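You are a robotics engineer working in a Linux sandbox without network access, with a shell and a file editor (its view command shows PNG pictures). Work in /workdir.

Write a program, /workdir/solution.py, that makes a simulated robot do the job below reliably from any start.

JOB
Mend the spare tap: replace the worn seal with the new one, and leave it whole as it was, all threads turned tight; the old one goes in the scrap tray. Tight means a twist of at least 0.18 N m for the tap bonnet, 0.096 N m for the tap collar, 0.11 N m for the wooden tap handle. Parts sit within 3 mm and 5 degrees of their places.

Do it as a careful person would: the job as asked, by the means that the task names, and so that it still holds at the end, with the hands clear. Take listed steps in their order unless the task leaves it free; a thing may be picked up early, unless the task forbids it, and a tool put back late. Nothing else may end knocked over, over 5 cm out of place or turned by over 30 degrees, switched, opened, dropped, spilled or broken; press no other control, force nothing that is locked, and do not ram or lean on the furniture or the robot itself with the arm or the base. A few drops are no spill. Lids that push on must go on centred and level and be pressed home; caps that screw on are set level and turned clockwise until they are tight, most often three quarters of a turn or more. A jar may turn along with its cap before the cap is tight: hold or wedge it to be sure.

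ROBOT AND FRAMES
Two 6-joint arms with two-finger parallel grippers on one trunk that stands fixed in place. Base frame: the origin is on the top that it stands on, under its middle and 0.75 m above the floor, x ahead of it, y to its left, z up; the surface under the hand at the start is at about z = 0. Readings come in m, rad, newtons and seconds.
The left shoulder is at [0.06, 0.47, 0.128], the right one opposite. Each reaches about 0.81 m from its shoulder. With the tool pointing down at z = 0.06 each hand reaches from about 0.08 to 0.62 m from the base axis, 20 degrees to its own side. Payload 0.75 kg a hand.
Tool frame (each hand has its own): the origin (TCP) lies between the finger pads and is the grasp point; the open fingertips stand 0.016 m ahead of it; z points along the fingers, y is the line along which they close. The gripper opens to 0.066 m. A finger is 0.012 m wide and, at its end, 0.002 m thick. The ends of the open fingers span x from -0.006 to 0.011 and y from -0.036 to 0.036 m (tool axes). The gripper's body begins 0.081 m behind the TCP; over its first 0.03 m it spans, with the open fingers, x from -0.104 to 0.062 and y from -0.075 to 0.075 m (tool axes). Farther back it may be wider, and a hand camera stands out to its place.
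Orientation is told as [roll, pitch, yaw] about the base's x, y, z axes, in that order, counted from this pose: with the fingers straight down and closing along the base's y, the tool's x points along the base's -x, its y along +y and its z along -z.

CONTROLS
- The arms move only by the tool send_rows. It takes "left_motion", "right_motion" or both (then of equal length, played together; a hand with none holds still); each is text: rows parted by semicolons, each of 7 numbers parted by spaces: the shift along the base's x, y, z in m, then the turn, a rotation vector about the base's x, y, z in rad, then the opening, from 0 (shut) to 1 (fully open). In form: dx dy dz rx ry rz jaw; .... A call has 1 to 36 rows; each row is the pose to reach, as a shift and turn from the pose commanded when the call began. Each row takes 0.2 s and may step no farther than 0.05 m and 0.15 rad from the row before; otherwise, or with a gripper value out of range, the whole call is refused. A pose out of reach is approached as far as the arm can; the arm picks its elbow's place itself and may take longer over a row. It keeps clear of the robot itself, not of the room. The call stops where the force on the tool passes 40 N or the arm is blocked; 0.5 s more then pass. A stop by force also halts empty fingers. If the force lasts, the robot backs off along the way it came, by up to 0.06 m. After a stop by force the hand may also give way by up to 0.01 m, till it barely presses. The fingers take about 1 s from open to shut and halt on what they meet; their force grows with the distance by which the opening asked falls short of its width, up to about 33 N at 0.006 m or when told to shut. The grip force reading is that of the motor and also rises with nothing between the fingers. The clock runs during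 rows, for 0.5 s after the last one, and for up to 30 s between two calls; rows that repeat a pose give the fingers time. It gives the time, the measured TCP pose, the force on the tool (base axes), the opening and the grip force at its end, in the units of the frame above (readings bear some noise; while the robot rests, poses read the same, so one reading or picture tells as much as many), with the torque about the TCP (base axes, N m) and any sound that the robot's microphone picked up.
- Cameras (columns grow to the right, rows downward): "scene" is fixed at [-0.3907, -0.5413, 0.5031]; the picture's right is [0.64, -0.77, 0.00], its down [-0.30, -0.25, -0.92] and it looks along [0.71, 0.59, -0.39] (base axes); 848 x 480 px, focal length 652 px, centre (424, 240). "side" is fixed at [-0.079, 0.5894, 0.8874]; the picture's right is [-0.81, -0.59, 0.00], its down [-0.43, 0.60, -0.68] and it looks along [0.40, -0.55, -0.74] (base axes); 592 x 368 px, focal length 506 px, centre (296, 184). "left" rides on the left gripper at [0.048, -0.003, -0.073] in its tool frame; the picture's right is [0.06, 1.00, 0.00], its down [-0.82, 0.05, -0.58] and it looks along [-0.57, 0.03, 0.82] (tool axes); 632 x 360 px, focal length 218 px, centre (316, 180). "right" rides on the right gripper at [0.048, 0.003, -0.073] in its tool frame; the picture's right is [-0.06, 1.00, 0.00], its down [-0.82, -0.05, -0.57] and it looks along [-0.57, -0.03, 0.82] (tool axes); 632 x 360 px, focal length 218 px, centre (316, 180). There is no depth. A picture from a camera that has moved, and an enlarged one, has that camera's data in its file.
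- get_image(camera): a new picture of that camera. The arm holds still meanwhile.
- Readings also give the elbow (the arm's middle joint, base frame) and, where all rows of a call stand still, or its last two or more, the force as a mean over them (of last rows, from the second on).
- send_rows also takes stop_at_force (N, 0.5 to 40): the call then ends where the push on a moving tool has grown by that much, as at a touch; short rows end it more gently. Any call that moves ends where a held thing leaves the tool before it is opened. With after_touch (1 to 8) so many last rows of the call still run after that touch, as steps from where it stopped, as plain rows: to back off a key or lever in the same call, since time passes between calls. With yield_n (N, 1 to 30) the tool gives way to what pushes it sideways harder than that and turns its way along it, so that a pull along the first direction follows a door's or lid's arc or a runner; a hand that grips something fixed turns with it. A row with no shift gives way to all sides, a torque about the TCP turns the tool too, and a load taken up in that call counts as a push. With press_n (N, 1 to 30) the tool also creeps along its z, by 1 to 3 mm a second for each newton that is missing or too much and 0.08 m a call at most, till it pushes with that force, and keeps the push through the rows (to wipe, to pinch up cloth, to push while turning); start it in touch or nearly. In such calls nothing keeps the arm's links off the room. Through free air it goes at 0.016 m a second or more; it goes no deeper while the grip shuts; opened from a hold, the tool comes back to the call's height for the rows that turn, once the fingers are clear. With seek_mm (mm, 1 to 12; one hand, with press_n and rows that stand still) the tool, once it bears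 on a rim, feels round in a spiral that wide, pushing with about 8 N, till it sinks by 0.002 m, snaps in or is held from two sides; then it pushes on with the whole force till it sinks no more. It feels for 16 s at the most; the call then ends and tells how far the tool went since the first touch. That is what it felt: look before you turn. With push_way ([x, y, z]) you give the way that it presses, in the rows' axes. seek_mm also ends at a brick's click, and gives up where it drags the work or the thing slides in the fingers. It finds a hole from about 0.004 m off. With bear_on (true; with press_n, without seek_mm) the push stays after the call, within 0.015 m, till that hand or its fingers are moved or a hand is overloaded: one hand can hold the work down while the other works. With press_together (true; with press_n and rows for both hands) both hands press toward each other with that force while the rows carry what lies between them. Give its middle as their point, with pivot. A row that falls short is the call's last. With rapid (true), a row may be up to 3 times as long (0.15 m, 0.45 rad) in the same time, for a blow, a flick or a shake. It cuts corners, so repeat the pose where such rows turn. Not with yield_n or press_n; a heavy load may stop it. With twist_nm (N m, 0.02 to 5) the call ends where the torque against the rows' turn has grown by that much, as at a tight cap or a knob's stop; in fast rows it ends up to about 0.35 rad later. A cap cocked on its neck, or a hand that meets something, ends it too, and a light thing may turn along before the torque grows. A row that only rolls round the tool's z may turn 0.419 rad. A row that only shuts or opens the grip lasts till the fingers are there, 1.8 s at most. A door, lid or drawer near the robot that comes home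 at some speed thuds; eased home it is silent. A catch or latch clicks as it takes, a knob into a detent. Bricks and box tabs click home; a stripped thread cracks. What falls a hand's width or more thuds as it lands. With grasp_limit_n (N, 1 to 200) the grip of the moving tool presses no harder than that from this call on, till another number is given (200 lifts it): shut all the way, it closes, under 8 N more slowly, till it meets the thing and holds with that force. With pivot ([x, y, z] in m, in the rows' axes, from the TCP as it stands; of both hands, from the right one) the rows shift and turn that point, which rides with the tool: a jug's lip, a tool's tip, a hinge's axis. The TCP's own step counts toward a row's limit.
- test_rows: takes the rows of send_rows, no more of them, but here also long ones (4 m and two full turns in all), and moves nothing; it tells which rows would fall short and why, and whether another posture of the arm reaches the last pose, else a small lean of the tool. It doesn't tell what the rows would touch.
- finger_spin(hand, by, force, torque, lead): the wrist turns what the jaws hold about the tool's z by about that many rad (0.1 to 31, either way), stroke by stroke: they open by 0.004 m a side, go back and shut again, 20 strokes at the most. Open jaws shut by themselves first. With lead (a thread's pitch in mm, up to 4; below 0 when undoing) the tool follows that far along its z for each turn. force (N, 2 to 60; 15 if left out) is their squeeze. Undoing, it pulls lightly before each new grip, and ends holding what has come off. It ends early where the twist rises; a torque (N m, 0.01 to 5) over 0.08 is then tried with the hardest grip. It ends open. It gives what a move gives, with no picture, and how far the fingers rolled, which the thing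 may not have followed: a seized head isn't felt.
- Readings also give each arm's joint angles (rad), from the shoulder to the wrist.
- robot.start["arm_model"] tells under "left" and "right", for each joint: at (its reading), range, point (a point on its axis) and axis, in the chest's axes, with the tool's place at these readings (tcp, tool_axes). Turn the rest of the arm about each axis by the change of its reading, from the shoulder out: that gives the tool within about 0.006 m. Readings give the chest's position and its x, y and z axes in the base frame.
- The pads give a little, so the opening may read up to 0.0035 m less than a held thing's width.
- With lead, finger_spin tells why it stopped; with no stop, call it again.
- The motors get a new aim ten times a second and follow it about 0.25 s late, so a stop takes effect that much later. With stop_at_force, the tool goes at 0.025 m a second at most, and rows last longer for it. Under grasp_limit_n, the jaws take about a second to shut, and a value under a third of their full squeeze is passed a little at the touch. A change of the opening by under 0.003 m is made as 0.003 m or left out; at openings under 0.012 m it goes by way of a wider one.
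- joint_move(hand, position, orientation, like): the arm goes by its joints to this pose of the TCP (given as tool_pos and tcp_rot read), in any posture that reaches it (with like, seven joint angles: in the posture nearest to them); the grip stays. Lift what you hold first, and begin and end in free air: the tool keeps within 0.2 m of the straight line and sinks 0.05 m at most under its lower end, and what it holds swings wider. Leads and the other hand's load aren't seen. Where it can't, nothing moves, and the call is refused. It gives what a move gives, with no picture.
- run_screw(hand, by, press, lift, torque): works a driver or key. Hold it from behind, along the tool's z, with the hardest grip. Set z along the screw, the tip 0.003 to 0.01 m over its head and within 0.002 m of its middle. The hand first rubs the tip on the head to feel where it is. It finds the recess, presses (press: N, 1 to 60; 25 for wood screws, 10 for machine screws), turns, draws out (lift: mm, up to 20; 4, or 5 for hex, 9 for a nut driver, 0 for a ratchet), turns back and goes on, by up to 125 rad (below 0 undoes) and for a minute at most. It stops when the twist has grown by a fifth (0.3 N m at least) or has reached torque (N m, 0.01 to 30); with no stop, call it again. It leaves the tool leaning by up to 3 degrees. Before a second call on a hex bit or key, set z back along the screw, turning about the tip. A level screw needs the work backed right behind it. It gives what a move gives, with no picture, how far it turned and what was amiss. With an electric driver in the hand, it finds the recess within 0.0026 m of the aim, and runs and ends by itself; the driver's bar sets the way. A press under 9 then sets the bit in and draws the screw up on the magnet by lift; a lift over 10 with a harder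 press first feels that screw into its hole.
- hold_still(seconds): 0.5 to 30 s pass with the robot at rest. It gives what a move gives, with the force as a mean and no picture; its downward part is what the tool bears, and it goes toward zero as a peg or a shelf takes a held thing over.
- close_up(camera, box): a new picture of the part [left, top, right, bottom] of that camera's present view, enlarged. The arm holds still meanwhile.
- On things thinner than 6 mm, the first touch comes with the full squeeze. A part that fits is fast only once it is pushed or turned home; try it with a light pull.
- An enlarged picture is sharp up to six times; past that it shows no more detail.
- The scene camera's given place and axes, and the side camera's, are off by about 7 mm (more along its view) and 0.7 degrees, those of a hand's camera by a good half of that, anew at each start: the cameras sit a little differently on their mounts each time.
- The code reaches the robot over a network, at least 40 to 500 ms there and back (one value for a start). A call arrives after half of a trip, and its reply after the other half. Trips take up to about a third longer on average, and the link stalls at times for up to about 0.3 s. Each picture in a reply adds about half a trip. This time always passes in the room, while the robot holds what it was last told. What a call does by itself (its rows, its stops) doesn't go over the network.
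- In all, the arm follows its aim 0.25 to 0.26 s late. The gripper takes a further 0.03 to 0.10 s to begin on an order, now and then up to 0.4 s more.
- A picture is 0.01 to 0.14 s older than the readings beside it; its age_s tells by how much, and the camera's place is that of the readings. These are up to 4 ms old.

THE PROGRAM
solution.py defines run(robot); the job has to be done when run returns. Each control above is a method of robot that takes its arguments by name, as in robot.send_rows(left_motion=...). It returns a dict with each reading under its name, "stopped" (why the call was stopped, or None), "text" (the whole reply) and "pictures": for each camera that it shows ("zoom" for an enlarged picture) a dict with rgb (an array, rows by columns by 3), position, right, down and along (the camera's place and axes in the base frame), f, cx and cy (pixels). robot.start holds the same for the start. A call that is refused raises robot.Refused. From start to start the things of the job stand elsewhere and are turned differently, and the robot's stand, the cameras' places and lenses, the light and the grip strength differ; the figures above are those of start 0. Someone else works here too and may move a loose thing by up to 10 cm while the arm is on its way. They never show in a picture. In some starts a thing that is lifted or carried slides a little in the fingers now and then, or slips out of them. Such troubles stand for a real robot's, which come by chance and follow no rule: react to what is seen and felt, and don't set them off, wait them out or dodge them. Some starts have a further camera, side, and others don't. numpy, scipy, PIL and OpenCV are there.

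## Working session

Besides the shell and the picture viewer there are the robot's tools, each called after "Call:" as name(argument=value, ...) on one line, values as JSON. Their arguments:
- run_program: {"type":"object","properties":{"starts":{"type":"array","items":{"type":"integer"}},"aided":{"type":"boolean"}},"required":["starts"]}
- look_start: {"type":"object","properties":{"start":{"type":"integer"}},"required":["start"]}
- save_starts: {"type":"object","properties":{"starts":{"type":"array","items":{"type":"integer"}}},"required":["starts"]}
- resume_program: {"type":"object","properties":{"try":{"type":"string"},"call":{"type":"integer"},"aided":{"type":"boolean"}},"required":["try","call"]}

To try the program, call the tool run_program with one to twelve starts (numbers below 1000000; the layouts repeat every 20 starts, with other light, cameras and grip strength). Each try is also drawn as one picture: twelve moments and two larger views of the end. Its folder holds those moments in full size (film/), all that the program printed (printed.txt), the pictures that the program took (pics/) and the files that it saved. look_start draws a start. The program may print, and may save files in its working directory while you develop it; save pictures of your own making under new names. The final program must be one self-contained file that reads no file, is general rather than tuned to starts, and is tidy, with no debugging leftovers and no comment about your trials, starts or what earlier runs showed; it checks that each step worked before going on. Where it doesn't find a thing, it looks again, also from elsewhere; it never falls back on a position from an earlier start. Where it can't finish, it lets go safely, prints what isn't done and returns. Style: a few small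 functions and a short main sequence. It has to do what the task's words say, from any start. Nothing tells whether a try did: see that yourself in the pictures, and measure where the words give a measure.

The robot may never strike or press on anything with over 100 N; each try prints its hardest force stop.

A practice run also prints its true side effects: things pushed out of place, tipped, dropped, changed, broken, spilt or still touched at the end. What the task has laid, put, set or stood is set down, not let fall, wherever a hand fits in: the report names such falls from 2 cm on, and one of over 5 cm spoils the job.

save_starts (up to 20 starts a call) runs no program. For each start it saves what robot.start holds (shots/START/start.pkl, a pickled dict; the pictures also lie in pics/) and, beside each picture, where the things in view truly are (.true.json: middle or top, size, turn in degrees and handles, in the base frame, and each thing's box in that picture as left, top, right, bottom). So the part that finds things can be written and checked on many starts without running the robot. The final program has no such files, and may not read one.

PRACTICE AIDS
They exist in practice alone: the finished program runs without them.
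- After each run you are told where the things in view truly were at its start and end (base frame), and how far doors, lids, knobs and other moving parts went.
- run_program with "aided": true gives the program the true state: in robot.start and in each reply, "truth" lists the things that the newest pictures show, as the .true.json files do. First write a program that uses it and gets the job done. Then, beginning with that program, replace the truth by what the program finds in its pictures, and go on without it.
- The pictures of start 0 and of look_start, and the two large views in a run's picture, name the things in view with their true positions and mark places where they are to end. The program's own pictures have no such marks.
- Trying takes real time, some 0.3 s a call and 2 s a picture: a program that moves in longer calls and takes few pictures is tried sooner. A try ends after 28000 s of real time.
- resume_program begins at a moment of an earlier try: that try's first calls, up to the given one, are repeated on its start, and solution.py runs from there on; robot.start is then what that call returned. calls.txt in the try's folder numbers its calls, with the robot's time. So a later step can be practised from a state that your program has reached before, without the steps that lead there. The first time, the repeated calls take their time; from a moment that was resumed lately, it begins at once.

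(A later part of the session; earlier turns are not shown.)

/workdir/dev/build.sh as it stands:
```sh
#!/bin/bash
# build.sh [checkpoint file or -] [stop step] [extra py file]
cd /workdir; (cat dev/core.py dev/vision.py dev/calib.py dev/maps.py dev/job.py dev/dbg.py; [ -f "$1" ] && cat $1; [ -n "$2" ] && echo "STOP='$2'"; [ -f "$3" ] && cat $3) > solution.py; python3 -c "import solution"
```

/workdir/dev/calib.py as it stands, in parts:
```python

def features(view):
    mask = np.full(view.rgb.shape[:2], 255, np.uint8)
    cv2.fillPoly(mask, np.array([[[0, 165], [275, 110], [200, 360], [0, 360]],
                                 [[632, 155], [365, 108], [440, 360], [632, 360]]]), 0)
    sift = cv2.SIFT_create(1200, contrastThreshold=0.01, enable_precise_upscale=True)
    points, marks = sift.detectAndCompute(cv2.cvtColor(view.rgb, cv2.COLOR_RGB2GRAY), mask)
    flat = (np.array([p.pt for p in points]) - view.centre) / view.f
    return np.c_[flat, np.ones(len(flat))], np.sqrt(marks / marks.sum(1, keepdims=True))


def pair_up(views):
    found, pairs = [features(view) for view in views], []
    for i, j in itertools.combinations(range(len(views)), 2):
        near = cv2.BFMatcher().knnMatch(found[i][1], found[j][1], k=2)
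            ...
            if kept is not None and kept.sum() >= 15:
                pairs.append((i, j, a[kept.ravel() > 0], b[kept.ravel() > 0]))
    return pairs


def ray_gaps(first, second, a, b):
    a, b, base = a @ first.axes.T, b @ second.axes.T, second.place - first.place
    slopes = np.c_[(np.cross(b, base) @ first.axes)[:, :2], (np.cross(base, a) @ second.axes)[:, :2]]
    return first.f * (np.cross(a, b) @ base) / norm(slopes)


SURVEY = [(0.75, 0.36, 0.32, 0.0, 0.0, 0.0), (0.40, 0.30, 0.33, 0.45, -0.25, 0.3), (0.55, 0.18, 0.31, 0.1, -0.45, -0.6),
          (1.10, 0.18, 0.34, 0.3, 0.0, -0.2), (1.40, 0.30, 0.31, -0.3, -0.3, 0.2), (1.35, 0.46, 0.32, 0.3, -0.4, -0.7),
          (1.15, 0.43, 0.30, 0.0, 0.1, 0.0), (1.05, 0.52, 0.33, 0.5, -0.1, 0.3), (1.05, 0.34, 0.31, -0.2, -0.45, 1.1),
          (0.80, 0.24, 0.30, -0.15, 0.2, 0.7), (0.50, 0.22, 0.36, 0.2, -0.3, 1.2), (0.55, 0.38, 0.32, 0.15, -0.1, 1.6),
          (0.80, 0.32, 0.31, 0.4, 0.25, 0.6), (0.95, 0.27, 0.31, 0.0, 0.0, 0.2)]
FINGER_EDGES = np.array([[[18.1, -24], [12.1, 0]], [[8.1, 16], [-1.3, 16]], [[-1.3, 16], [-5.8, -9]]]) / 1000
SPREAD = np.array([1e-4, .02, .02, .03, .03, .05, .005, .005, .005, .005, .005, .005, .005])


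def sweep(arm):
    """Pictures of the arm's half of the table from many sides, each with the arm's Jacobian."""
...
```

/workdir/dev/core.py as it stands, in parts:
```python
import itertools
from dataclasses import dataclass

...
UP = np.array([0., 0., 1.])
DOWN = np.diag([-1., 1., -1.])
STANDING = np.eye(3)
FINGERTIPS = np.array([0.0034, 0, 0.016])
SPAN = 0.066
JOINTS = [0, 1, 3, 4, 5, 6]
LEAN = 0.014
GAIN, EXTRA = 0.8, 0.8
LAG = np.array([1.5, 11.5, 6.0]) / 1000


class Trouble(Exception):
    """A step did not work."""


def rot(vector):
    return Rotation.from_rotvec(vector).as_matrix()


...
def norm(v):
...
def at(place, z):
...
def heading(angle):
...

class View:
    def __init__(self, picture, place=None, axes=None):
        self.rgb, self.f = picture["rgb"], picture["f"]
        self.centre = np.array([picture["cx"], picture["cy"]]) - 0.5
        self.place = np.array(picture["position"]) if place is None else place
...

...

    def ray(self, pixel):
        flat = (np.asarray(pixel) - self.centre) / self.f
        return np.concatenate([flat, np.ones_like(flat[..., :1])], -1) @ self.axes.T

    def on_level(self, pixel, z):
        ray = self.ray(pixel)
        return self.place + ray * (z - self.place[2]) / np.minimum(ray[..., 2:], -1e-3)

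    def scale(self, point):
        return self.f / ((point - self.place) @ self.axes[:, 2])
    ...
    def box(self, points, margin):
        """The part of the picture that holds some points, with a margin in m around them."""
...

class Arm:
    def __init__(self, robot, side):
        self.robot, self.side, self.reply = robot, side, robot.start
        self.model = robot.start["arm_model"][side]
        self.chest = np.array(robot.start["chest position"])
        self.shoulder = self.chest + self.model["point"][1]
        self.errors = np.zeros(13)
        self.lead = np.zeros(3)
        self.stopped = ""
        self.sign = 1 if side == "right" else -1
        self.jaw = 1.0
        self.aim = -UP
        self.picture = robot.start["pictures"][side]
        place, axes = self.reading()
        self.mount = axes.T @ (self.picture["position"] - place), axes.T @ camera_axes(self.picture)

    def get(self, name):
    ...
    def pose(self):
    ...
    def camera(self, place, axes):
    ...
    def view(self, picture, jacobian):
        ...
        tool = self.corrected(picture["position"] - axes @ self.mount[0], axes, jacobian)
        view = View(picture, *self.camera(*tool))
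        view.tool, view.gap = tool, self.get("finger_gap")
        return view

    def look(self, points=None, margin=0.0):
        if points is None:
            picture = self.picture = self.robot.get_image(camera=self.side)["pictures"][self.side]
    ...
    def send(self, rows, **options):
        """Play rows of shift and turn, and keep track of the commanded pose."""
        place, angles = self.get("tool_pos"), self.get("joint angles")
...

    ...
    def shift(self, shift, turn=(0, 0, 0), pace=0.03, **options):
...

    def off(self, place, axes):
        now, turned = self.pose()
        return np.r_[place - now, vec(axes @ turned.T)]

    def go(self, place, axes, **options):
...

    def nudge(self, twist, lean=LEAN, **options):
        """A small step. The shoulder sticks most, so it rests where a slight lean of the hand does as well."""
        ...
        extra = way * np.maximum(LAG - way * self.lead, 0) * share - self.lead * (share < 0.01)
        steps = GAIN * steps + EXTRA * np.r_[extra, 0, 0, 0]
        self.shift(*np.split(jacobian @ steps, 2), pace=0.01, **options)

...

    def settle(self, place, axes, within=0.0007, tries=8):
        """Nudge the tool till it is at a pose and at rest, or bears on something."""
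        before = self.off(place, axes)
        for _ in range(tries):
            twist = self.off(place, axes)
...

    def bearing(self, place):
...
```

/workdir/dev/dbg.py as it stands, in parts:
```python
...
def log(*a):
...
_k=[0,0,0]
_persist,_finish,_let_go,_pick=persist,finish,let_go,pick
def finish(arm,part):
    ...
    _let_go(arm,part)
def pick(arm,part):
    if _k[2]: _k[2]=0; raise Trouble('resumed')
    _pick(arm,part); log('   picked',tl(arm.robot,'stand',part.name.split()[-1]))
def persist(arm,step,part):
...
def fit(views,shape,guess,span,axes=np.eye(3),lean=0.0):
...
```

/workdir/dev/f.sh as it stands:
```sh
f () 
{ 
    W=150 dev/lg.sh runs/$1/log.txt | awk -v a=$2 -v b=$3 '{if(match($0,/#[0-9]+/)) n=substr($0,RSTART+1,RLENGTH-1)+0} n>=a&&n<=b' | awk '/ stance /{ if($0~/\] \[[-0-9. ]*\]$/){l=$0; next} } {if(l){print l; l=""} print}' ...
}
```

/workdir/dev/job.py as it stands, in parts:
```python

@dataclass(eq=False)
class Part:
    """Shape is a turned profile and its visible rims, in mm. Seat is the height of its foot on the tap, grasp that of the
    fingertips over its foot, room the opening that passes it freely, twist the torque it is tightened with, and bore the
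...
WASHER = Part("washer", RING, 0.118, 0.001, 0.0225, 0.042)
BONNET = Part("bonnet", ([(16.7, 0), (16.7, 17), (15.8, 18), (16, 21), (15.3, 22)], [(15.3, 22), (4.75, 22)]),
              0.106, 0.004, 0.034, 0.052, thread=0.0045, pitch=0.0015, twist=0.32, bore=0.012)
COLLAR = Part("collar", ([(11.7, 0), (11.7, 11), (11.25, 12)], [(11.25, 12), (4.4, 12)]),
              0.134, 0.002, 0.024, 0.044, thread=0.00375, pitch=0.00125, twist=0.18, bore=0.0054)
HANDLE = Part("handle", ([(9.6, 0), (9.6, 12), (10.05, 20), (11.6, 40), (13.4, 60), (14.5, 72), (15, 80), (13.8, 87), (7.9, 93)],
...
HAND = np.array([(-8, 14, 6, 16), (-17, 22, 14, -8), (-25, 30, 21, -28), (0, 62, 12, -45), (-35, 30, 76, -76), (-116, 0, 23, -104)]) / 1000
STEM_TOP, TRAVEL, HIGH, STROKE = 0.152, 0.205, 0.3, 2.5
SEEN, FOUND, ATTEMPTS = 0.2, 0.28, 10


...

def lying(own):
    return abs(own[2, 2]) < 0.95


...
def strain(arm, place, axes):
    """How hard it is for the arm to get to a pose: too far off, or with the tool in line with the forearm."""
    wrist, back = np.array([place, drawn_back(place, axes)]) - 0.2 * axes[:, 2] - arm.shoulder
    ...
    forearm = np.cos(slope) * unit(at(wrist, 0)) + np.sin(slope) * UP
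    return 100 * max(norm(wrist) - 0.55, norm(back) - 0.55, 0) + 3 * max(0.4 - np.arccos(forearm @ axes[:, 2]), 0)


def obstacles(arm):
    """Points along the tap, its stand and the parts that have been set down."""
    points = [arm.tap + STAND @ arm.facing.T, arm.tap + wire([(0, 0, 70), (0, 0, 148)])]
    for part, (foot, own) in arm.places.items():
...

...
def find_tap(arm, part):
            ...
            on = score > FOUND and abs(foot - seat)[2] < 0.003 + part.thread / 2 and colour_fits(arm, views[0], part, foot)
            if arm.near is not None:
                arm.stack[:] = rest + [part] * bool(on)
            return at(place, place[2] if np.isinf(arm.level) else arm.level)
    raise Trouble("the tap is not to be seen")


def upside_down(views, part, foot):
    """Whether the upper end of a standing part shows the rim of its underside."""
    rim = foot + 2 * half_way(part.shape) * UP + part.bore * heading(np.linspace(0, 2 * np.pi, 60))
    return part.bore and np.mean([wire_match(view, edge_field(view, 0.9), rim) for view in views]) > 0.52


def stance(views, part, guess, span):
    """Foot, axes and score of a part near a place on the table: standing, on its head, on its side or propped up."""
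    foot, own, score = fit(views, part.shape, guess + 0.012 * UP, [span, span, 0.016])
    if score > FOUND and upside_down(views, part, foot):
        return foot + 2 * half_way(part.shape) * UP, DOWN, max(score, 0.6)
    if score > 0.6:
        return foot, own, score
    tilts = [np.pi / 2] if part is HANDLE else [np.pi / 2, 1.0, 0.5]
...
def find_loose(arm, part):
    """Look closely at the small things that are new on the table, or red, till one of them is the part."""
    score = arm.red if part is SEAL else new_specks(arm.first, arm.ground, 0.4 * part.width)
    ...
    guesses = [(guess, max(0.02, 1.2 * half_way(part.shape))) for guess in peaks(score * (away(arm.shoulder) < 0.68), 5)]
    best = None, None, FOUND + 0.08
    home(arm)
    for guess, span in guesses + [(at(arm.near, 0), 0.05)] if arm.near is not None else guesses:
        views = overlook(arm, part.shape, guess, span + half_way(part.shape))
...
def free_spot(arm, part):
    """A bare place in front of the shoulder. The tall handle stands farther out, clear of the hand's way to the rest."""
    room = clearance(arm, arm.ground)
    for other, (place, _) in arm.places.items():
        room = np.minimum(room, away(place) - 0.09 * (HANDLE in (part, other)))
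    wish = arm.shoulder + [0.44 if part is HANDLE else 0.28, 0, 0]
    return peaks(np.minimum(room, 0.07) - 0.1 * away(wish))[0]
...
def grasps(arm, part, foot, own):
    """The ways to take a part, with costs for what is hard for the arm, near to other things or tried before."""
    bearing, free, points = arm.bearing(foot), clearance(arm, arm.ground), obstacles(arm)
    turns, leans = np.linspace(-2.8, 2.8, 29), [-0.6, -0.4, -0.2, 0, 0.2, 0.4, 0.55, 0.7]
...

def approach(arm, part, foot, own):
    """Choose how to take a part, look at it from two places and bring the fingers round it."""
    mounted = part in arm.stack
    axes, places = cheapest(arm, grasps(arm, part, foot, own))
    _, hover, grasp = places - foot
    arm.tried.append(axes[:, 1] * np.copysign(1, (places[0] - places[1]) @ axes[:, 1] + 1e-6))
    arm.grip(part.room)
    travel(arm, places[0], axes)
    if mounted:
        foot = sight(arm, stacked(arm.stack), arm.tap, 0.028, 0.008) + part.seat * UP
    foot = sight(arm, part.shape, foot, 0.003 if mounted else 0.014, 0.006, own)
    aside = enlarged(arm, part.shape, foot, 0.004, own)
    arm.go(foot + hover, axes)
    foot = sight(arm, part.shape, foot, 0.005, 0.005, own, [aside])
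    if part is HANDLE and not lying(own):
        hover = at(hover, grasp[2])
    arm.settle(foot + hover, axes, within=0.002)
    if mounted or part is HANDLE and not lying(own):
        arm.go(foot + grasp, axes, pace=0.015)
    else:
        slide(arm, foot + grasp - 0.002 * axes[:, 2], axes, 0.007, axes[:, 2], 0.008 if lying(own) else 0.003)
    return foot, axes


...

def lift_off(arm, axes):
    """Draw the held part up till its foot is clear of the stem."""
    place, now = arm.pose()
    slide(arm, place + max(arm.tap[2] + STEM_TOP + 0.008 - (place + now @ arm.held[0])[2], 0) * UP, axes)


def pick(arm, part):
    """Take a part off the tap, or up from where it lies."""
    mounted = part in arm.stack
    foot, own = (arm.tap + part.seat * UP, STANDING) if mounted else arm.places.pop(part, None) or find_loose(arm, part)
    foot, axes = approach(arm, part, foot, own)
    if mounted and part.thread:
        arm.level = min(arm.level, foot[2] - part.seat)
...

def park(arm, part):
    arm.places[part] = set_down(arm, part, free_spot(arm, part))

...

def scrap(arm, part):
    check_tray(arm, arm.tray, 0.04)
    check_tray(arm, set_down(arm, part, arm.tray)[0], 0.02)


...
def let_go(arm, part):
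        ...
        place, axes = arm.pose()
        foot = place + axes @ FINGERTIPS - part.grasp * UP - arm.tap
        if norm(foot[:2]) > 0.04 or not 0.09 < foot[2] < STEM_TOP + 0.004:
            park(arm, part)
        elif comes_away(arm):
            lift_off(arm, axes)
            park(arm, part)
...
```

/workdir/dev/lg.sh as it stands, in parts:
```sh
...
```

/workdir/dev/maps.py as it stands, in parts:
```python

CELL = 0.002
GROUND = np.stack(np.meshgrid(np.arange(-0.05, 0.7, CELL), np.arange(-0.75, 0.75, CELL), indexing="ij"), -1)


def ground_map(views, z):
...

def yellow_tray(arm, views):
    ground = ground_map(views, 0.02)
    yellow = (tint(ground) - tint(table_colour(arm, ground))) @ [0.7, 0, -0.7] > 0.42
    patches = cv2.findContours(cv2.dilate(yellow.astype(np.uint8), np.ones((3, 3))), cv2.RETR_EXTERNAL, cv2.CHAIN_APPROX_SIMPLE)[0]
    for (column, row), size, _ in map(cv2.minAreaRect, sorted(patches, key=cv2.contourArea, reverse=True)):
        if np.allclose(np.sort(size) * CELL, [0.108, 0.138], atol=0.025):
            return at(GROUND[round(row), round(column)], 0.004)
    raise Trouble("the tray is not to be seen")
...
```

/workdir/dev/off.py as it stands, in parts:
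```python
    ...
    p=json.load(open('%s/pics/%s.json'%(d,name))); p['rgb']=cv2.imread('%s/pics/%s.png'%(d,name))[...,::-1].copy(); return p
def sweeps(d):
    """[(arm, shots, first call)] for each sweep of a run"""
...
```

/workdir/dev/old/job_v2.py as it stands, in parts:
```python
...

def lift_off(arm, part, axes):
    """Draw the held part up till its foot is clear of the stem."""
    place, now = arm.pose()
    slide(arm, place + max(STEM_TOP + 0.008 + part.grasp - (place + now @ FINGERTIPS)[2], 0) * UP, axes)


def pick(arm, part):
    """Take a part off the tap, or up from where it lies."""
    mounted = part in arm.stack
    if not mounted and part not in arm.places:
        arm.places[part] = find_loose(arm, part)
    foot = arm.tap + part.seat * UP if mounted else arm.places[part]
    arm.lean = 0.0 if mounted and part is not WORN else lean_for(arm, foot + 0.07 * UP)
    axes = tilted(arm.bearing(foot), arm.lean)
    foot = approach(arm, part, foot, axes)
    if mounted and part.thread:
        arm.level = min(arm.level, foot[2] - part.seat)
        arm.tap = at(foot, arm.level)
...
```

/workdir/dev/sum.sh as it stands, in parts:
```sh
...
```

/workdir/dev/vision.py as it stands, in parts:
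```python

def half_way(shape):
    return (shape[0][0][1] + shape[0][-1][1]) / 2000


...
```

```bash
cd /workdir && python3 - <<'EOF'
import re
s=open('dev/job.py').read()
def rep(a,b,cnt=1):
    global s
    assert s.count(a)==cnt,(s.count(a),a)
    s=s.replace(a,b)
rep('''[(15.3, 22), (4.75, 22)]),
              0.106, 0.004, 0.034, 0.052, thread=0.0045, pitch=0.0015, twist=0.32, bore=0.012)''',
'''[(15.3, 22), (4.75, 22), (16.7, 0), (12.9, 0)]),
              0.106, 0.004, 0.034, 0.052, thread=0.0045, pitch=0.0015, twist=0.32, bore=0.0129)''')
rep('''[(11.25, 12), (4.4, 12)]),''','''[(11.25, 12), (4.4, 12), (11.7, 0), (5.4, 0)]),''')
rep('''SEEN, FOUND, ATTEMPTS = 0.2, 0.28, 10''','''SEEN, FOUND, SURE = 0.2, 0.28, 0.32
ATTEMPTS = 10''')
rep('''    """How hard it is for the arm to get to a pose: too far off, or with the tool in line with the forearm."""''',
    '''    """How hard it is for the arm to get to a pose: too far off, too close, or with the tool in line with the forearm."""''')
rep('''    return 100 * max(norm(wrist) - 0.55, norm(back) - 0.55, 0) + 3 * max(0.4 - np.arccos(forearm @ axes[:, 2]), 0)''',
'''    beyond = max(norm(wrist) - 0.55, norm(back) - 0.55, 0.16 - norm(wrist), 0)
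    return 100 * beyond + 3 * max(0.4 - np.arccos(forearm @ axes[:, 2]), 0)''')
rep('''def obstacles(arm):
    """Points along the tap, its stand and the parts that have been set down."""
    points = [arm.tap + STAND @ arm.facing.T, arm.tap + wire([(0, 0, 70), (0, 0, 148)])]''',
'''def obstacles(arm, stem=True):
    """Points along the tap, its stand and the parts that have been set down."""
    points = [arm.tap + STAND @ arm.facing.T, arm.tap + wire([(0, 0, 70), (0, 0, 148 if stem else 110)])]''')
rep('''def upside_down(views, part, foot):
    """Whether the upper end of a standing part shows the rim of its underside."""
    rim = foot + 2 * half_way(part.shape) * UP + part.bore * heading(np.linspace(0, 2 * np.pi, 60))
    return part.bore and np.mean([wire_match(view, edge_field(view, 0.9), rim) for view in views]) > 0.52
''','''def upside_down(views, part, foot):
    """Whether a part whose foot would be uppermost shows the rim of its underside there."""
    rim = foot + part.bore * heading(np.linspace(0, 2 * np.pi, 60))
    return np.mean([wire_match(view, edge_field(view, 0.9), rim) for view in views]) > 0.27


def standing(views, part, middle, span):
    """Foot, axes and score of a part that stands on either of its ends with its middle near a place."""
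    half = half_way(part.shape)
    upward = fit(views, part.shape, middle - half * UP, span)
    downward = fit(views, part.shape, middle + half * UP, span, DOWN) if part.bore else None
    return downward if downward and downward[2] > upward[2] - 0.1 and upside_down(views, part, downward[0]) else upward
''')
rep('''    """Foot, axes and score of a part near a place on the table: standing, on its head, on its side or propped up."""
    foot, own, score = fit(views, part.shape, guess + 0.012 * UP, [span, span, 0.016])
    if score > FOUND and upside_down(views, part, foot):
        return foot + 2 * half_way(part.shape) * UP, DOWN, max(score, 0.6)
    if score > 0.6:''','''    """Foot, axes and score of a part that rests near a place: standing, on its head, on its side or propped up."""
    foot, own, score = standing(views, part, guess + (0.012 + half_way(part.shape)) * UP, [span, span, 0.016])
    if score > 0.6:''')
rep('''    """Look closely at the small things that are new on the table, or red, till one of them is the part."""''',
    '''    """Look closely at the small things that are new on the table, or red, and at the stem, till one shows the part."""''')
rep('''    best = None, None, FOUND + 0.08
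    home(arm)
    for guess, span in guesses + [(at(arm.near, 0), 0.05)] if arm.near is not None else guesses:''',
'''    if arm.near is not None:
        guesses += [(at(arm.near, 0), 0.05), (arm.tap + 0.125 * UP, 0.012)]
    best = None, None, SURE + 0.04
    home(arm)
    for guess, span in guesses:''')
rep('''    """A bare place in front of the shoulder. The tall handle stands farther out, clear of the hand's way to the rest."""
    room = clearance(arm, arm.ground)''','''    """A bare place in front of the shoulder: farther out if the hand must lean, and farthest for the tall handle."""
    room = np.minimum(clearance(arm, arm.ground), away(arm.shoulder) - 0.21)''')
rep('''[0.44 if part is HANDLE else 0.28, 0, 0]''','''[0.44 if part is HANDLE else 0.36 if abs(askew(arm.held[1])) > 0.3 else 0.28, 0, 0]''')
rep('''bearing, free, points = arm.bearing(foot), clearance(arm, arm.ground), obstacles(arm)''',
    '''bearing, free, points = arm.bearing(foot), clearance(arm, arm.ground), obstacles(arm, stem=not on_stem(arm, foot))''')
rep('''def lying(own):''','''def on_stem(arm, foot):
    return norm((foot - arm.tap)[:2]) < 0.04 and 0.09 < (foot - arm.tap)[2] < STEM_TOP + 0.02


def lying(own):''')
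rep('''def approach(arm, part, foot, own):
    """Choose how to take a part, look at it from two places and bring the fingers round it."""
    mounted = part in arm.stack
''','''def inspect(arm, part, foot, own):
    """Choose how to take a part and look at it from two places. Returns its pose, and the hand's axes and stations."""
    mounted = part in arm.stack
''')
rep('''    _, hover, grasp = places - foot
''','''    _, hover, grasp = places - foot
''')
rep('''    foot = sight(arm, part.shape, foot, 0.005, 0.005, own, [aside])
    if part is HANDLE and not lying(own):
        hover = at(hover, grasp[2])
    arm.settle(foot + hover, axes, within=0.002)
    if mounted or part is HANDLE and not lying(own):
        arm.go(foot + grasp, axes, pace=0.015)
    else:
        slide(arm, foot + grasp - 0.002 * axes[:, 2], axes, 0.007, axes[:, 2], 0.008 if lying(own) else 0.003)
    return foot, axes
''','''    views = [enlarged(arm, part.shape, foot, 0.005, own), aside]
    if mounted or lying(own):
        foot, own, score = fit(views, part.shape, foot, [0.005] * 3, own)
    else:
        foot, own, score = standing(views, part, foot + half_way(part.shape) * own[:, 2], [0.005] * 3)
    if score < (SEEN if mounted else SURE):
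        raise Trouble("not seen where it should be")
    return foot, own, axes, hover, grasp


def approach(arm, part, foot, expected):
    """Bring the open fingers round a part; by another way if it turns out to stand on its other end."""
    for _ in range(3):
        foot, own, axes, hover, grasp = inspect(arm, part, foot, expected)
        if own[:, 2] @ expected[:, 2] > 0:
            break
        expected = own
    else:
        raise Trouble("it is not clear which end is up")
    from_side = part is HANDLE and not lying(own)
    arm.settle(foot + at(hover, grasp[2] if from_side else hover[2]), axes, within=0.002)
    if from_side or part in arm.stack:
        arm.go(foot + grasp, axes, pace=0.015)
    else:
        slide(arm, foot + grasp - 0.002 * axes[:, 2], axes, 0.007, axes[:, 2], 0.008 if lying(own) else 0.003)
    return foot, own, axes
''')
rep('''def lift_off(arm, axes):
    """Draw the held part up till its foot is clear of the stem."""
    place, now = arm.pose()
    slide(arm, place + max(arm.tap[2] + STEM_TOP + 0.008 - (place + now @ arm.held[0])[2], 0) * UP, axes)


def pick(arm, part):
    """Take a part off the tap, or up from where it lies."""
    mounted = part in arm.stack
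    foot, own = (arm.tap + part.seat * UP, STANDING) if mounted else arm.places.pop(part, None) or find_loose(arm, part)
    foot, axes = approach(arm, part, foot, own)
''','''def lift_off(arm, part, axes):
    """Draw the held part up till it is clear of the stem."""
    place, now = arm.pose()
    slide(arm, at(place, max(resting_place(arm, part, arm.tap + (STEM_TOP + 0.008) * UP, now)[2], place[2])), axes)


def locate(arm, part):
    if part in arm.stack:
        return arm.tap + part.seat * UP, STANDING
    return arm.places.pop(part, None) or find_loose(arm, part)


def pick(arm, part, foot, own):
    """Take a part off the tap, or up from where it lies."""
    mounted = part in arm.stack
    foot, own, axes = approach(arm, part, foot, own)
''')
rep('''    if mounted:
        lift_off(arm, axes)
        arm.stack.remove(part)
    else:
        slide(arm, grasp_place(part, foot, axes, own) + 0.012 * UP, axes)
    arm.tried.clear()''','''    if on_stem(arm, foot):
        lift_off(arm, part, axes)
    else:
        slide(arm, grasp_place(part, foot, axes, own) + 0.012 * UP, axes)
    if mounted:
        arm.stack.remove(part)
    arm.tried.clear()''')
rep('''def scrap(arm, part):
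    check_tray(arm, arm.tray, 0.04)
    check_tray(arm, set_down(arm, part, arm.tray)[0], 0.02)
''','''def in_tray(arm, place):
    return cv2.pointPolygonTest(arm.tray[:, :2].astype(np.float32), place[:2], True) > 0.01


def scrap(arm, part):
    middle = arm.tray.mean(0)
    check_tray(arm, middle, 0.04)
    check_tray(arm, set_down(arm, part, middle)[0], 0.02)
''')
rep('''            park(arm, part)
            pick(arm, part)''','''            park(arm, part)
            pick(arm, part, *locate(arm, part))''')
rep('''        foot = place + axes @ FINGERTIPS - part.grasp * UP - arm.tap
        if norm(foot[:2]) > 0.04 or not 0.09 < foot[2] < STEM_TOP + 0.004:
            park(arm, part)
        elif comes_away(arm):
            lift_off(arm, axes)''','''        if not on_stem(arm, place + axes @ FINGERTIPS - part.grasp * UP):
            park(arm, part)
        elif comes_away(arm):
            lift_off(arm, part, axes)''')
rep('''            pick(arm, part)
            step(arm, part)
            return True''','''            foot, own = locate(arm, part)
            if step is not scrap or not in_tray(arm, foot):
                pick(arm, part, foot, own)
                step(arm, part)
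            return True''')
open('dev/job.py','w').write(s)
s=open('dev/maps.py').read()
rep('''def yellow_tray(arm, views):
''','''def yellow_tray(arm, views):
    """The corners of the scrap tray, at the height of its floor."""
''')
rep('''    for (column, row), size, _ in map(cv2.minAreaRect, sorted(patches, key=cv2.contourArea, reverse=True)):
        if np.allclose(np.sort(size) * CELL, [0.108, 0.138], atol=0.025):
            return at(GROUND[round(row), round(column)], 0.004)''','''    for box in map(cv2.minAreaRect, sorted(patches, key=cv2.contourArea, reverse=True)):
        if np.allclose(np.sort(box[1]) * CELL, [0.108, 0.138], atol=0.025):
            return np.array([at(GROUND[0, 0] + CELL * corner[::-1], 0.004) for corner in cv2.boxPoints(box)])''')
open('dev/maps.py','w').write(s)
s=open('dev/dbg.py').read()
rep('''_persist,_finish,_let_go,_pick=persist,finish,let_go,pick''','''_persist,_finish,_let_go,_pick,_locate=persist,finish,let_go,pick,locate''')
rep('''def pick(arm,part):
    if _k[2]: _k[2]=0; raise Trouble('resumed')
    _pick(arm,part); log(''','''def locate(arm,part):
    if _k[2]: _k[2]=0; raise Trouble('resumed')
    return _locate(arm,part)
def pick(arm,part,*a):
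    _pick(arm,part,*a); log(''')
open('dev/dbg.py','w').write(s)
EOF
dev/build.sh - "" && grep -n "tray" dev/job.py
```

```text
49:        self.tap = self.facing = self.tray = None
307:        arm.tray = yellow_tray(arm, views)
561:def check_tray(arm, place, radius):
562:    """From over a place in the tray, no bare table may show round it."""
567:        raise Trouble("the tray is not where it was")
570:def in_tray(arm, place):
571:    return cv2.pointPolygonTest(arm.tray[:, :2].astype(np.float32), place[:2], True) > 0.01
575:    middle = arm.tray.mean(0)
576:    check_tray(arm, middle, 0.04)
577:    check_tray(arm, set_down(arm, part, middle)[0], 0.02)
670:            if step is not scrap or not in_tray(arm, foot):
```

```bash
cd /workdir && python3 - <<'EOF'
s=open('dev/job.py').read()
a='''    if on_stem(arm, foot):
        lift_off'''
assert a in s
s=s.replace(a,'''    if mounted or on_stem(arm, foot):
        lift_off''')
open('dev/job.py','w').write(s)
EOF
ls runs/033_start155/cp_* runs/033_start134/cp_0[56]* | xargs -n1 basename | tr '\n' ' '; dev/sum.sh 033_start155 . 14; dev/sum.sh 033_start134 "worn" 12; grep -n "^==" runs/033_start134/log.txt | head -12
```

```text
cp_05_scrap_seal_call522.txt cp_05r_scrap_seal_call594.txt cp_05r_scrap_seal_call657.txt cp_05r_scrap_seal_call724.txt cp_06_mount_seal_call838.txt cp_01_park_handle_call9.txt cp_01r_park_handle_call132.txt cp_02_park_collar_call212.txt cp_02r_park_collar_call278.txt cp_03_park_bonnet_call359.txt cp_03r_park_bonnet_call433.txt cp_03r_park_bonnet_call498.txt cp_03r_park_bonnet_call563.txt cp_03r_park_bonnet_call628.txt cp_03r_park_bonnet_call693.txt cp_03r_park_bonnet_call757.txt cp_03r_park_bonnet_call822.txt cp_03r_park_bonnet_call887.txt cp_03r_park_bonnet_call951.txt  stock 5 handle [171,-34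,193] -70.0/0
!! FAULT to tap 0.257 z 0.208
!! handle: the fingers are empty #132
 stock 4 handle [157,-283,47] 34.0/0
!! FAULT to tap 0.465 z 0.088
!! collar: the fingers are empty #278
 stock 3 collar [341,-472,6] 146.0/0
!! FAULT to tap 0.030 z 0.206
!! bonnet: the fingers are empty #433
 stock 2 bonnet [169,-39,141] -138.0/34
!! bonnet: not found #498
!! bonnet: not found #563
!! bonnet: not found #628
!! bonnet: not found #693
 stock 1 worn [325,-19,115] -145.0/0
!! FAULT to tap 0.182 z 0.204
!! worn seal: the fingers are empty #594
 stock 0 worn [326,181,7] 164.0/0
!! worn seal: something is in the way #657
 stock 0 worn [329,179,7] 165.0/0
!! worn seal: something is in the way #724
 stock 0 worn [332,177,7] 166.0/0
!! FAULT to tap 0.126 z 0.205
!! washer: the fingers are empty #943
 stock 1 washer [219,-130,3] -100.0/180
!! bonnet: the held thing left the tool #1091
10:== park_handle call 9 t 16.3
204:== park_collar call 224 t 351.8
280:== park_bonnet call 300 t 473.3
370:== park_washer call 390 t 610.5
486:== scrap_seal call 522 t 7.4
746:== mount_seal call 838 t 796.6
814:== mount_washer call 906 t 1343.7
954:== mount_bonnet call 1059 t 1551.5
2620:== mount_collar call 1626 t 2832.9
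2791:== mount_handle call 1810 t 3126.5
3088:== end 2091
```

```bash
cd /workdir && dev/build.sh runs/033_start155/cp_03r_park_bonnet_call433.txt park_washer
```

```text
(no output)
```

Call:
resume_program(try="033_start155", call=433, aided=true)

```text
start 155: the program ran to its end; ended at 927 s after 118 calls; force stops 0; side effects: none; picture: runs/034_start155/film.png
truly, at the start (base frame, m): spare tap stand middle [0.171, -0.034, 0.076], turned -70.0 degrees; new seal middle [0.224, -0.272, 0.027], turned -81.0 degrees; tap bonnet middle [0.171, -0.034, 0.117], turned -70.0 degrees; tap collar middle [0.171, -0.034, 0.14], turned -70.0 degrees; wooden tap handle middle [0.171, -0.034, 0.193], turned -70.0 degrees; tap scrap top [0.301, 0.153, 0.004], turned -84.0 degrees; scrap tray middle [0.301, 0.153, 0.013], turned -84.0 degrees; spare tap leaflet middle [0.544, -0.052, 0.133], turned -91.0 degrees; seal board middle [0.224, -0.272, 0.017], turned -81.0 degrees
truly, at the end (base frame, m): spare tap stand middle [0.171, -0.034, 0.076], turned -70.0 degrees; new seal middle [0.224, -0.272, 0.027], turned -81.0 degrees; friction washer middle [0.171, -0.034, 0.121], turned -71.0 degrees; tap bonnet middle [0.339, -0.486, 0.011], turned 165.0 degrees; tap collar middle [0.26, -0.455, 0.006], turned 151.0 degrees; wooden tap handle middle [0.498, -0.466, 0.047], turned -4.0 degrees; worn seal middle [0.171, -0.034, 0.115], turned -70.0 degrees; tap scrap top [0.301, 0.153, 0.004], turned -84.0 degrees; seal board middle [0.224, -0.272, 0.017], turned -81.0 degrees
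bonnet: resumed
stopped
```

```bash
cd /workdir; . dev/f.sh; f 034_start155 430 560 140 | head -70
```

```text
!! bonnet: resumed #433
 grip<let_go<let_go #434 p [162.6 -91.7 211.1] t [0.2 1.2] gap 52.2 F [0.5 0.3 1.5] T 0.0 q6 -0.00 
 stock 2 [0.1785 -0.0351 0.0003] facing -73 stand [171,-34,76] -70.0/0 bonnet [169,-39,141] -138.0/34
 fit v008 standing [-71.1 -156.3 29.1] d [-21.1 -6.3 17.1] s 0.06 tool [-7.4 27.4 385.2] 
 fit v010 standing [-52.6 -147.5 23.1] d [-2.6 2.5 -10.9] s 0.05 tool [-22.3 12.4 382.5] 
 fit v156 stance [-28.2 -135 7.3] d [1.4 0.6 -0.9] s 0.06 tool [-41.9 -12.2 385.4] [-43 22.6]
 fit v158 standing [237.3 -35.8 0.7] d [-18.7 16.2 -11.3] s 0.13 tool [-26.8 19.9 357.5] 
 fit v160 standing [256.3 -72 17.3] d [0.3 -20 -16.7] s 0.13 tool [-13.2 -8.6 326.7] 
 fit v306 stance [254.6 -35.6 23.1] d [0.2 0.5 -0.5] s 0.33 tool [-43.7 9 337.6] [49.2 -28.3]
 fit v308 standing [230 -18.4 0.6] d [-18 -14.4 -11.4] s 0.17 tool [-0.4 19.3 343.3] 
 fit v310 standing [229.7 -18.5 18.7] d [-18.3 -14.5 -15.3] s 0.13 tool [-7.3 22.8 326.9] 
 fit v456 stance [246.3 7.4 13.5] d [-0.1 -0.2 0.4] s 0.23 tool [-33.4 16.7 342.8] [57.2 0.2]
 fit v458 standing [218.5 -45.6 29.1] d [14.5 12.4 17.1] s 0.11 tool [-41.5 5.5 330.6] 
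 fit v460 standing [225.1 -36.9 51] d [21.1 21.1 17] s 0.09 tool [-60 6.1 314.5] 
 fit v606 stance [198.5 -65.5 27.6] d [-0.1 0 0.1] s 0.16 tool [-16.7 16.8 323.5] [45 16.1]
 fit v608 standing [230.4 -274.6 -5.1] d [0.4 -4.6 -17.1] s 0.22 tool [-15.9 7.5 323.4] 
 fit v610 standing [231.1 -273.8 22.1] d [1.1 -3.8 -11.9] s 0.25 tool [-21.1 10.6 296.8] 
 fit v756 stance [239 -280.5 11.7] d [0 -0 -0.1] s 0.31 tool [-19.9 -0.9 305.9] [-51 26.2]
 fit v758 standing [170.2 -47.8 30.8] d [7.5 44.2 18.8] s 0.18 tool [-68.3 19.2 348] 
 fit v760 standing [141 -117.5 17.6] d [-21.7 -25.4 -16.4] s 0.24 tool [6.4 21.3 330.7] 
 fit v906 stance [130.4 -118.3 14.5] d [-0.2 1.4 -3.1] s 0.42 tool [12.3 30.3 333.6] [53.8 18.7]
 fit v908 standing [174.8 -42.2 131.2] d [-3.8 -7 -6.1] s 0.28 tool [-14.9 9 245.5] 
 fit v910 standing [177.2 -39.1 151.5] d [-1.3 -3.9 -7.8] s 0.27 tool [-28.6 16.6 231.9] 
 fit v1056 stance [179.4 -35.5 132.6] d [0.1 0.1 0.1] s 0.69 tool [-22.6 7.8 248.1] [-17.3 -27.4]
 grip<inspect<approach #504 p [93.1 -164.9 319.6] t [18.5 32.6] gap 52.0 F [0.2 -0.1 -0.4] T 0.04 q6 0.44 
 fit v1057 inspect [178.5 -35.6 133.5] d [-0.9 -0.1 0.9] s 0.69 tool [3.1 -46.2 81.3] 
 inspect<approach<pick #509 p [164.2 -57.6 184.3] t [16 24.6] gap 52.0 F [0.4 4.3 0.8] T -0.04 q6 0.57 
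 fit v1059 inspect [179.1 -35.1 133.1] d [0.6 0.4 -0.5] s 0.66 tool [2.5 -0.9 58.2] 
 slide<approach<pick #518 p [173.6 -44.5 154.3] t [16 25.4] gap 52.0 F [0.2 -2 0.6] T 0.01 q6 0.58 
 grip<clasp<pick #519 p [173.6 -44.6 153.1] t [15.9 25.2] gap 43.9 F [-0.8 -2.6 -0.4] T 0.0 q6 0.57 
 settle<centre<clasp #520 p [173.6 -44.3 153.2] t [15.9 25.3] gap 43.9 F [-0.6 -0.2 0.3] T 0.01 q6 0.57 
 settle<centre<clasp #521 p [173.4 -42.8 152] t [15.7 25.9] gap 43.9 F [-0.6 3.3 0.4] T -0.03 q6 0.57 
 fit v1060 centre [179.2 -34.8 132.9] d [0.1 0.3 -0.2] s 0.71 tool [1 -1.3 21.8] 
 grip<clasp<pick #523 p [173.9 -43.2 152.1] t [15.9 25.9] gap 32.9 F [0 1 1.6] T 0.0 q6 0.58 
 slide<lift_off<pick #536 p [173.2 -42.7 189.7] t [15.8 25.2] gap 32.9 F [-0.7 0.1 -2.7] T 0.03 q6 0.53 
 picked stand [171,-34,76] -70.0/0 bonnet [168,-38,179] -137.0/33
 fit v1061 in_hand [344.4 -489.6 39.9] d [0.4 -0.1 -0.2] s 0.67 tool [1.2 -0.2 21.9] 
 settle<set_down<park #545 p [344.8 -489.5 40.5] t [-0.4 0.1] gap 32.9 F [0.3 0.4 0.9] T -0.02 q6 0.01 
 settle<set_down<park #546 p [346.3 -489.4 35.6] t [0 0.1] gap 32.9 F [-0.1 0.8 2.4] T 0.0 q6 0.00 
 touch_down<set_down<park #547 p [345.6 -489.4 20.8] t [0.1 0.2] gap 32.9 F [1.3 0.7 1.5] T -0.02 q6 0.00 STOP10 the force on the tool chang
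 touch_down<set_down<park #548 p [345.1 -489.4 20.6] t [-0.1 0.2] gap 32.9 F [0.6 0.3 5.1] T 0.0 q6 0.00 STOP4 the force on the tool changed
 grip<set_down<park #549 p [345.1 -489.4 20.6] t [-0.1 0.2] gap 47.8 F [-0.6 0.8 0.6] T 0.02 q6 0.00 
 grip<set_down<park #550 p [345.1 -489.4 20.6] t [-0.1 0.2] gap 51.7 F [-0.5 0.5 0.5] T 0.02 q6 0.00 
 fit v1062 set_down [342.8 -489.2 -0.6] d [-0.4 0 -0.6] s 0.66 tool [1.8 -0.1 21.6] 
 truth stand [171,-34,76] -70.0/0 bonnet [339,-486,11] 165.0/0
!! stopped #551
```

```bash
cd /workdir && for f in core vision calib maps; do cp dev/$f.py dev/old/${f}_v5.py; done && python3 - <<'EOF'
def edit(path,pairs):
    s=open(path).read()
    for a,b in pairs:
        assert s.count(a)==1,(path,s.count(a),a)
        s=s.replace(a,b)
    open(path,'w').write(s)
edit('dev/core.py',[
('''import itertools
''','''"""Mend the spare tap: take it apart, scrap the worn seal, and build it up again on the new one.

Each arm corrects its readings from its own pictures and finds the parts by fitting their outlines to enlarged ones.
The right arm works on the tap; the left one takes the worn seal to the tray. A step that fails is begun again after
a fresh look. Lengths are in m and angles in rad, except that shapes are given in mm.
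"""
import itertools
'''),
('''DOWN = np.diag([-1., 1., -1.])
STANDING = np.eye(3)
FINGERTIPS = np.array([0.0034, 0, 0.016])
SPAN = 0.066
JOINTS = [0, 1, 3, 4, 5, 6]
LEAN = 0.014
GAIN, EXTRA = 0.8, 0.8
LAG = np.array([1.5, 11.5, 6.0]) / 1000
''','''STANDING, DOWN = np.eye(3), np.diag([-1., 1., -1.])     # axes of an upright part, and of a tool that points down
FINGERTIPS = np.array([0.0034, 0, 0.016])               # the point between the fingers' ends, in the tool's frame
SPAN = 0.066                                            # the full opening
JOINTS = [0, 1, 3, 4, 5, 6]                             # the joint readings that move
LAG = np.array([1.5, 11.5, 6.0]) / 1000                 # how far friction keeps the first three behind their command
LEAN = 0.014                                            # the lean of the hand that is put up with in fine moves
'''),
('''    """A step did not work."""


def rot''','''    """A step did not work."""


# Geometry

def rot'''),
('''class View:
''','''class View:
    """A picture with its camera's pose. Those made by an arm also know the tool's pose and opening."""

'''),
('''    def __init__(self, picture, place=None, axes=None):
        self.rgb, self.f = picture["rgb"], picture["f"]
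''','''    def __init__(self, picture, place=None, axes=None, tool=None, gap=SPAN):
        self.rgb, self.f, self.tool, self.gap = picture["rgb"], picture["f"], tool, gap
'''),
('''    def ray(self, pixel):
        flat = (np.asarray(pixel) - self.centre) / self.f
        return np.concatenate([flat, np.ones_like(flat[..., :1])], -1) @ self.axes.T

    def on_level(self, pixel, z):
        ray = self.ray(pixel)
        return self.place + ray * (z - self.place[2]) / np.minimum(ray[..., 2:], -1e-3)

''',''),
('''class Arm:
''','''class Arm:
    """One arm with its hand and camera. Poses are pairs of place and axes, corrected for the errors of the readings."""

'''),
('''        self.errors = np.zeros(13)
        self.lead = np.zeros(3)
        self.stopped = ""
        self.sign = 1 if side == "right" else -1
        self.jaw = 1.0
        self.aim = -UP
''','''        self.sign = 1 if side == "right" else -1
        self.errors = np.zeros(13)      # of six joints, the camera's place and axes, and the sag of the wrist
        self.lead = np.zeros(3)         # how far the command of the first three joints is ahead of them
        self.aim, self.jaw, self.stopped = -UP, 1.0, ""
'''),
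('''        view = View(picture, *self.camera(*tool))
        view.tool, view.gap = tool, self.get("finger_gap")
        return view

    def look(self, points=None, margin=0.0):
''','''        return View(picture, *self.camera(*tool), tool, self.get("finger_gap"))

    def look(self, points=None, margin=0.0):
        """A new view from the hand, enlarged round some points if they are given."""
'''),
('''        """Play rows of shift and turn, and keep track of the commanded pose."""''',
 '''        """Play rows of shift and turn and keep track of the command. An unasked stop or a lost grip is trouble."""'''),
('''    def off(self, place, axes):
''','''    def off(self, place, axes):
        """The shift and turn that would take the tool to a pose."""
'''),
('''    def nudge(self, twist, lean=LEAN, **options):''','''    def nudge(self, twist, lean=LEAN):'''),
('''        steps = GAIN * steps + EXTRA * np.r_[extra, 0, 0, 0]
        self.shift(*np.split(jacobian @ steps, 2), pace=0.01, **options)''','''        self.shift(*np.split(0.8 * jacobian @ (steps + np.r_[extra, 0, 0, 0]), 2), pace=0.01)'''),
('''    def settle(self, place, axes, within=0.0007, tries=8):''','''    def settle(self, place, axes, within):'''),
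('''        for _ in range(tries):''','''        for _ in range(8):'''),
])
edit('dev/vision.py',[
('''

def half_way(shape):''','''

# Fitting outlines to pictures

def half_way(shape):'''),
])
edit('dev/calib.py',[
('''

def features(view):
''','''

# Correcting an arm's readings

# Poses to look round from: bearing and distance from the shoulder, height, roll, pitch and yaw.
SURVEY = [(0.75, 0.36, 0.32, 0.0, 0.0, 0.0), (0.40, 0.30, 0.33, 0.45, -0.25, 0.3), (0.55, 0.18, 0.31, 0.1, -0.45, -0.6),
          (1.10, 0.18, 0.34, 0.3, 0.0, -0.2), (1.40, 0.30, 0.31, -0.3, -0.3, 0.2), (1.35, 0.46, 0.32, 0.3, -0.4, -0.7),
          (1.15, 0.43, 0.30, 0.0, 0.1, 0.0), (1.05, 0.52, 0.33, 0.5, -0.1, 0.3), (1.05, 0.34, 0.31, -0.2, -0.45, 1.1),
          (0.80, 0.24, 0.30, -0.15, 0.2, 0.7), (0.50, 0.22, 0.36, 0.2, -0.3, 1.2), (0.55, 0.38, 0.32, 0.15, -0.1, 1.6),
          (0.80, 0.32, 0.31, 0.4, 0.25, 0.6), (0.95, 0.27, 0.31, 0.0, 0.0, 0.2)]
# Edges of a finger's inner face (x and z in the tool's frame), the fingers in a picture, and likely sizes of the errors.
FINGER_EDGES = np.array([[[18.1, -24], [12.1, 0]], [[8.1, 16], [-1.3, 16]], [[-1.3, 16], [-5.8, -9]]]) / 1000
FINGER_PIXELS = np.array([[[0, 165], [275, 110], [200, 360], [0, 360]], [[632, 155], [365, 108], [440, 360], [632, 360]]])
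SPREAD = np.array([1e-4, .02, .02, .03, .03, .05, .005, .005, .005, .005, .005, .005, .005])


def features(view):
    """Rays to the corners and specks in a view, and marks to know them by."""
'''),
('''    mask = np.full(view.rgb.shape[:2], 255, np.uint8)
    cv2.fillPoly(mask, np.array([[[0, 165], [275, 110], [200, 360], [0, 360]],
                                 [[632, 155], [365, 108], [440, 360], [632, 360]]]), 0)
''','''    mask = cv2.fillPoly(np.full(view.rgb.shape[:2], 255, np.uint8), FINGER_PIXELS, 0)
'''),
('''    flat = (np.array([p.pt for p in points]) - view.centre) / view.f
''','''    if len(points) < 2:
        raise Trouble("the camera shows nothing")
    flat = (np.array([p.pt for p in points]) - view.centre) / view.f
'''),
('''def pair_up(views):
''','''def pair_up(views):
    """For pairs of views, the rays that lead to the same points."""
'''),
('''                pairs.append((i, j, a[kept.ravel() > 0], b[kept.ravel() > 0]))
    return pairs
''','''                pairs.append((i, j, a[kept.ravel() > 0], b[kept.ravel() > 0]))
    if len(pairs) < 5:
        raise Trouble("the pictures have too little in common")
    return pairs
'''),
('''def ray_gaps(first, second, a, b):
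''','''def ray_gaps(first, second, a, b):
    """By how many pixels paired rays from two views miss each other."""
'''),
('''SURVEY = [(0.75, 0.36, 0.32, 0.0, 0.0, 0.0), (0.40, 0.30, 0.33, 0.45, -0.25, 0.3), (0.55, 0.18, 0.31, 0.1, -0.45, -0.6),
          (1.10, 0.18, 0.34, 0.3, 0.0, -0.2), (1.40, 0.30, 0.31, -0.3, -0.3, 0.2), (1.35, 0.46, 0.32, 0.3, -0.4, -0.7),
          (1.15, 0.43, 0.30, 0.0, 0.1, 0.0), (1.05, 0.52, 0.33, 0.5, -0.1, 0.3), (1.05, 0.34, 0.31, -0.2, -0.45, 1.1),
          (0.80, 0.24, 0.30, -0.15, 0.2, 0.7), (0.50, 0.22, 0.36, 0.2, -0.3, 1.2), (0.55, 0.38, 0.32, 0.15, -0.1, 1.6),
          (0.80, 0.32, 0.31, 0.4, 0.25, 0.6), (0.95, 0.27, 0.31, 0.0, 0.0, 0.2)]
FINGER_EDGES = np.array([[[18.1, -24], [12.1, 0]], [[8.1, 16], [-1.3, 16]], [[-1.3, 16], [-5.8, -9]]]) / 1000
SPREAD = np.array([1e-4, .02, .02, .03, .03, .05, .005, .005, .005, .005, .005, .005, .005])


def sweep''','''def sweep'''),
])
edit('dev/maps.py',[
('''

CELL = 0.002
''','''

# Maps of the table

CELL = 0.002
'''),
])
edit('dev/job.py',[
('''

@dataclass(eq=False)''','''

# The things

@dataclass(eq=False)'''),
('''STEM_TOP, TRAVEL, HIGH, STROKE = 0.152, 0.205, 0.3, 2.5
SEEN, FOUND, SURE = 0.2, 0.28, 0.32
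ATTEMPTS = 10''','''STEM_TOP, TRAVEL, HIGH = 0.152, 0.205, 0.3      # heights of the bare stem, for carrying, and for clearing the whole tap
STROKE = 2.5                                    # how far the wrist rolls to either side
SEEN, FOUND, SURE = 0.2, 0.28, 0.32             # scores that an outline must reach
ATTEMPTS = 10'''),
])
EOF
grep -n "\.ray(\|on_level\|settle(" dev/core.py dev/vision.py dev/calib.py dev/maps.py dev/job.py | grep -v within= ; cat > dev/final.sh <<'EOF'
#!/bin/bash
cd /workdir; cat dev/core.py dev/vision.py dev/calib.py dev/maps.py dev/job.py > solution.py; python3 -c "import solution"; wc solution.py
EOF
chmod +x dev/final.sh; dev/final.sh; python3 -m pyflakes solution.py 2>&1 | head; awk 'length>135' solution.py | wc -l
cat > /tmp/pp.py <<'EOF'
exec(open('/workdir/dev/off.py').read())
for d in ['031_start104','031_start111','031_start119','033_start142','033_start150','033_start153','033_start157']:
    seen=set()
    for arm,shots,n,gap in sweeps('/workdir/runs/'+d):
        if arm.side in seen: continue
        seen.add(arm.side)
        P=pair_up([arm.view(*s) for s in shots]); print(d,arm.side,len(P),sum(len(p[2]) for p in P),end=' | ')
    print()
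EOF
timeout 500 python3 /tmp/pp.py
```

```text
dev/core.py:237:    def settle(self, place, axes, within):
 1229  7848 57645 solution.py
python3.13: No module named pyflakes
3
031_start104 right 61 2387 | 031_start104 left 43 1660 | 
031_start111 right 83 4719 | 031_start111 left 39 1498 | 
031_start119 right 75 3094 | 031_start119 left 60 2729 | 
033_start142 right 82 4064 | 033_start142 left 35 1224 | 
033_start150 right 54 1742 | 033_start150 left 66 3049 | 
033_start153 right 74 3166 | 033_start153 left 40 1377 | 
033_start157 right 63 2585 | 033_start157 left 59 2856 | 
```

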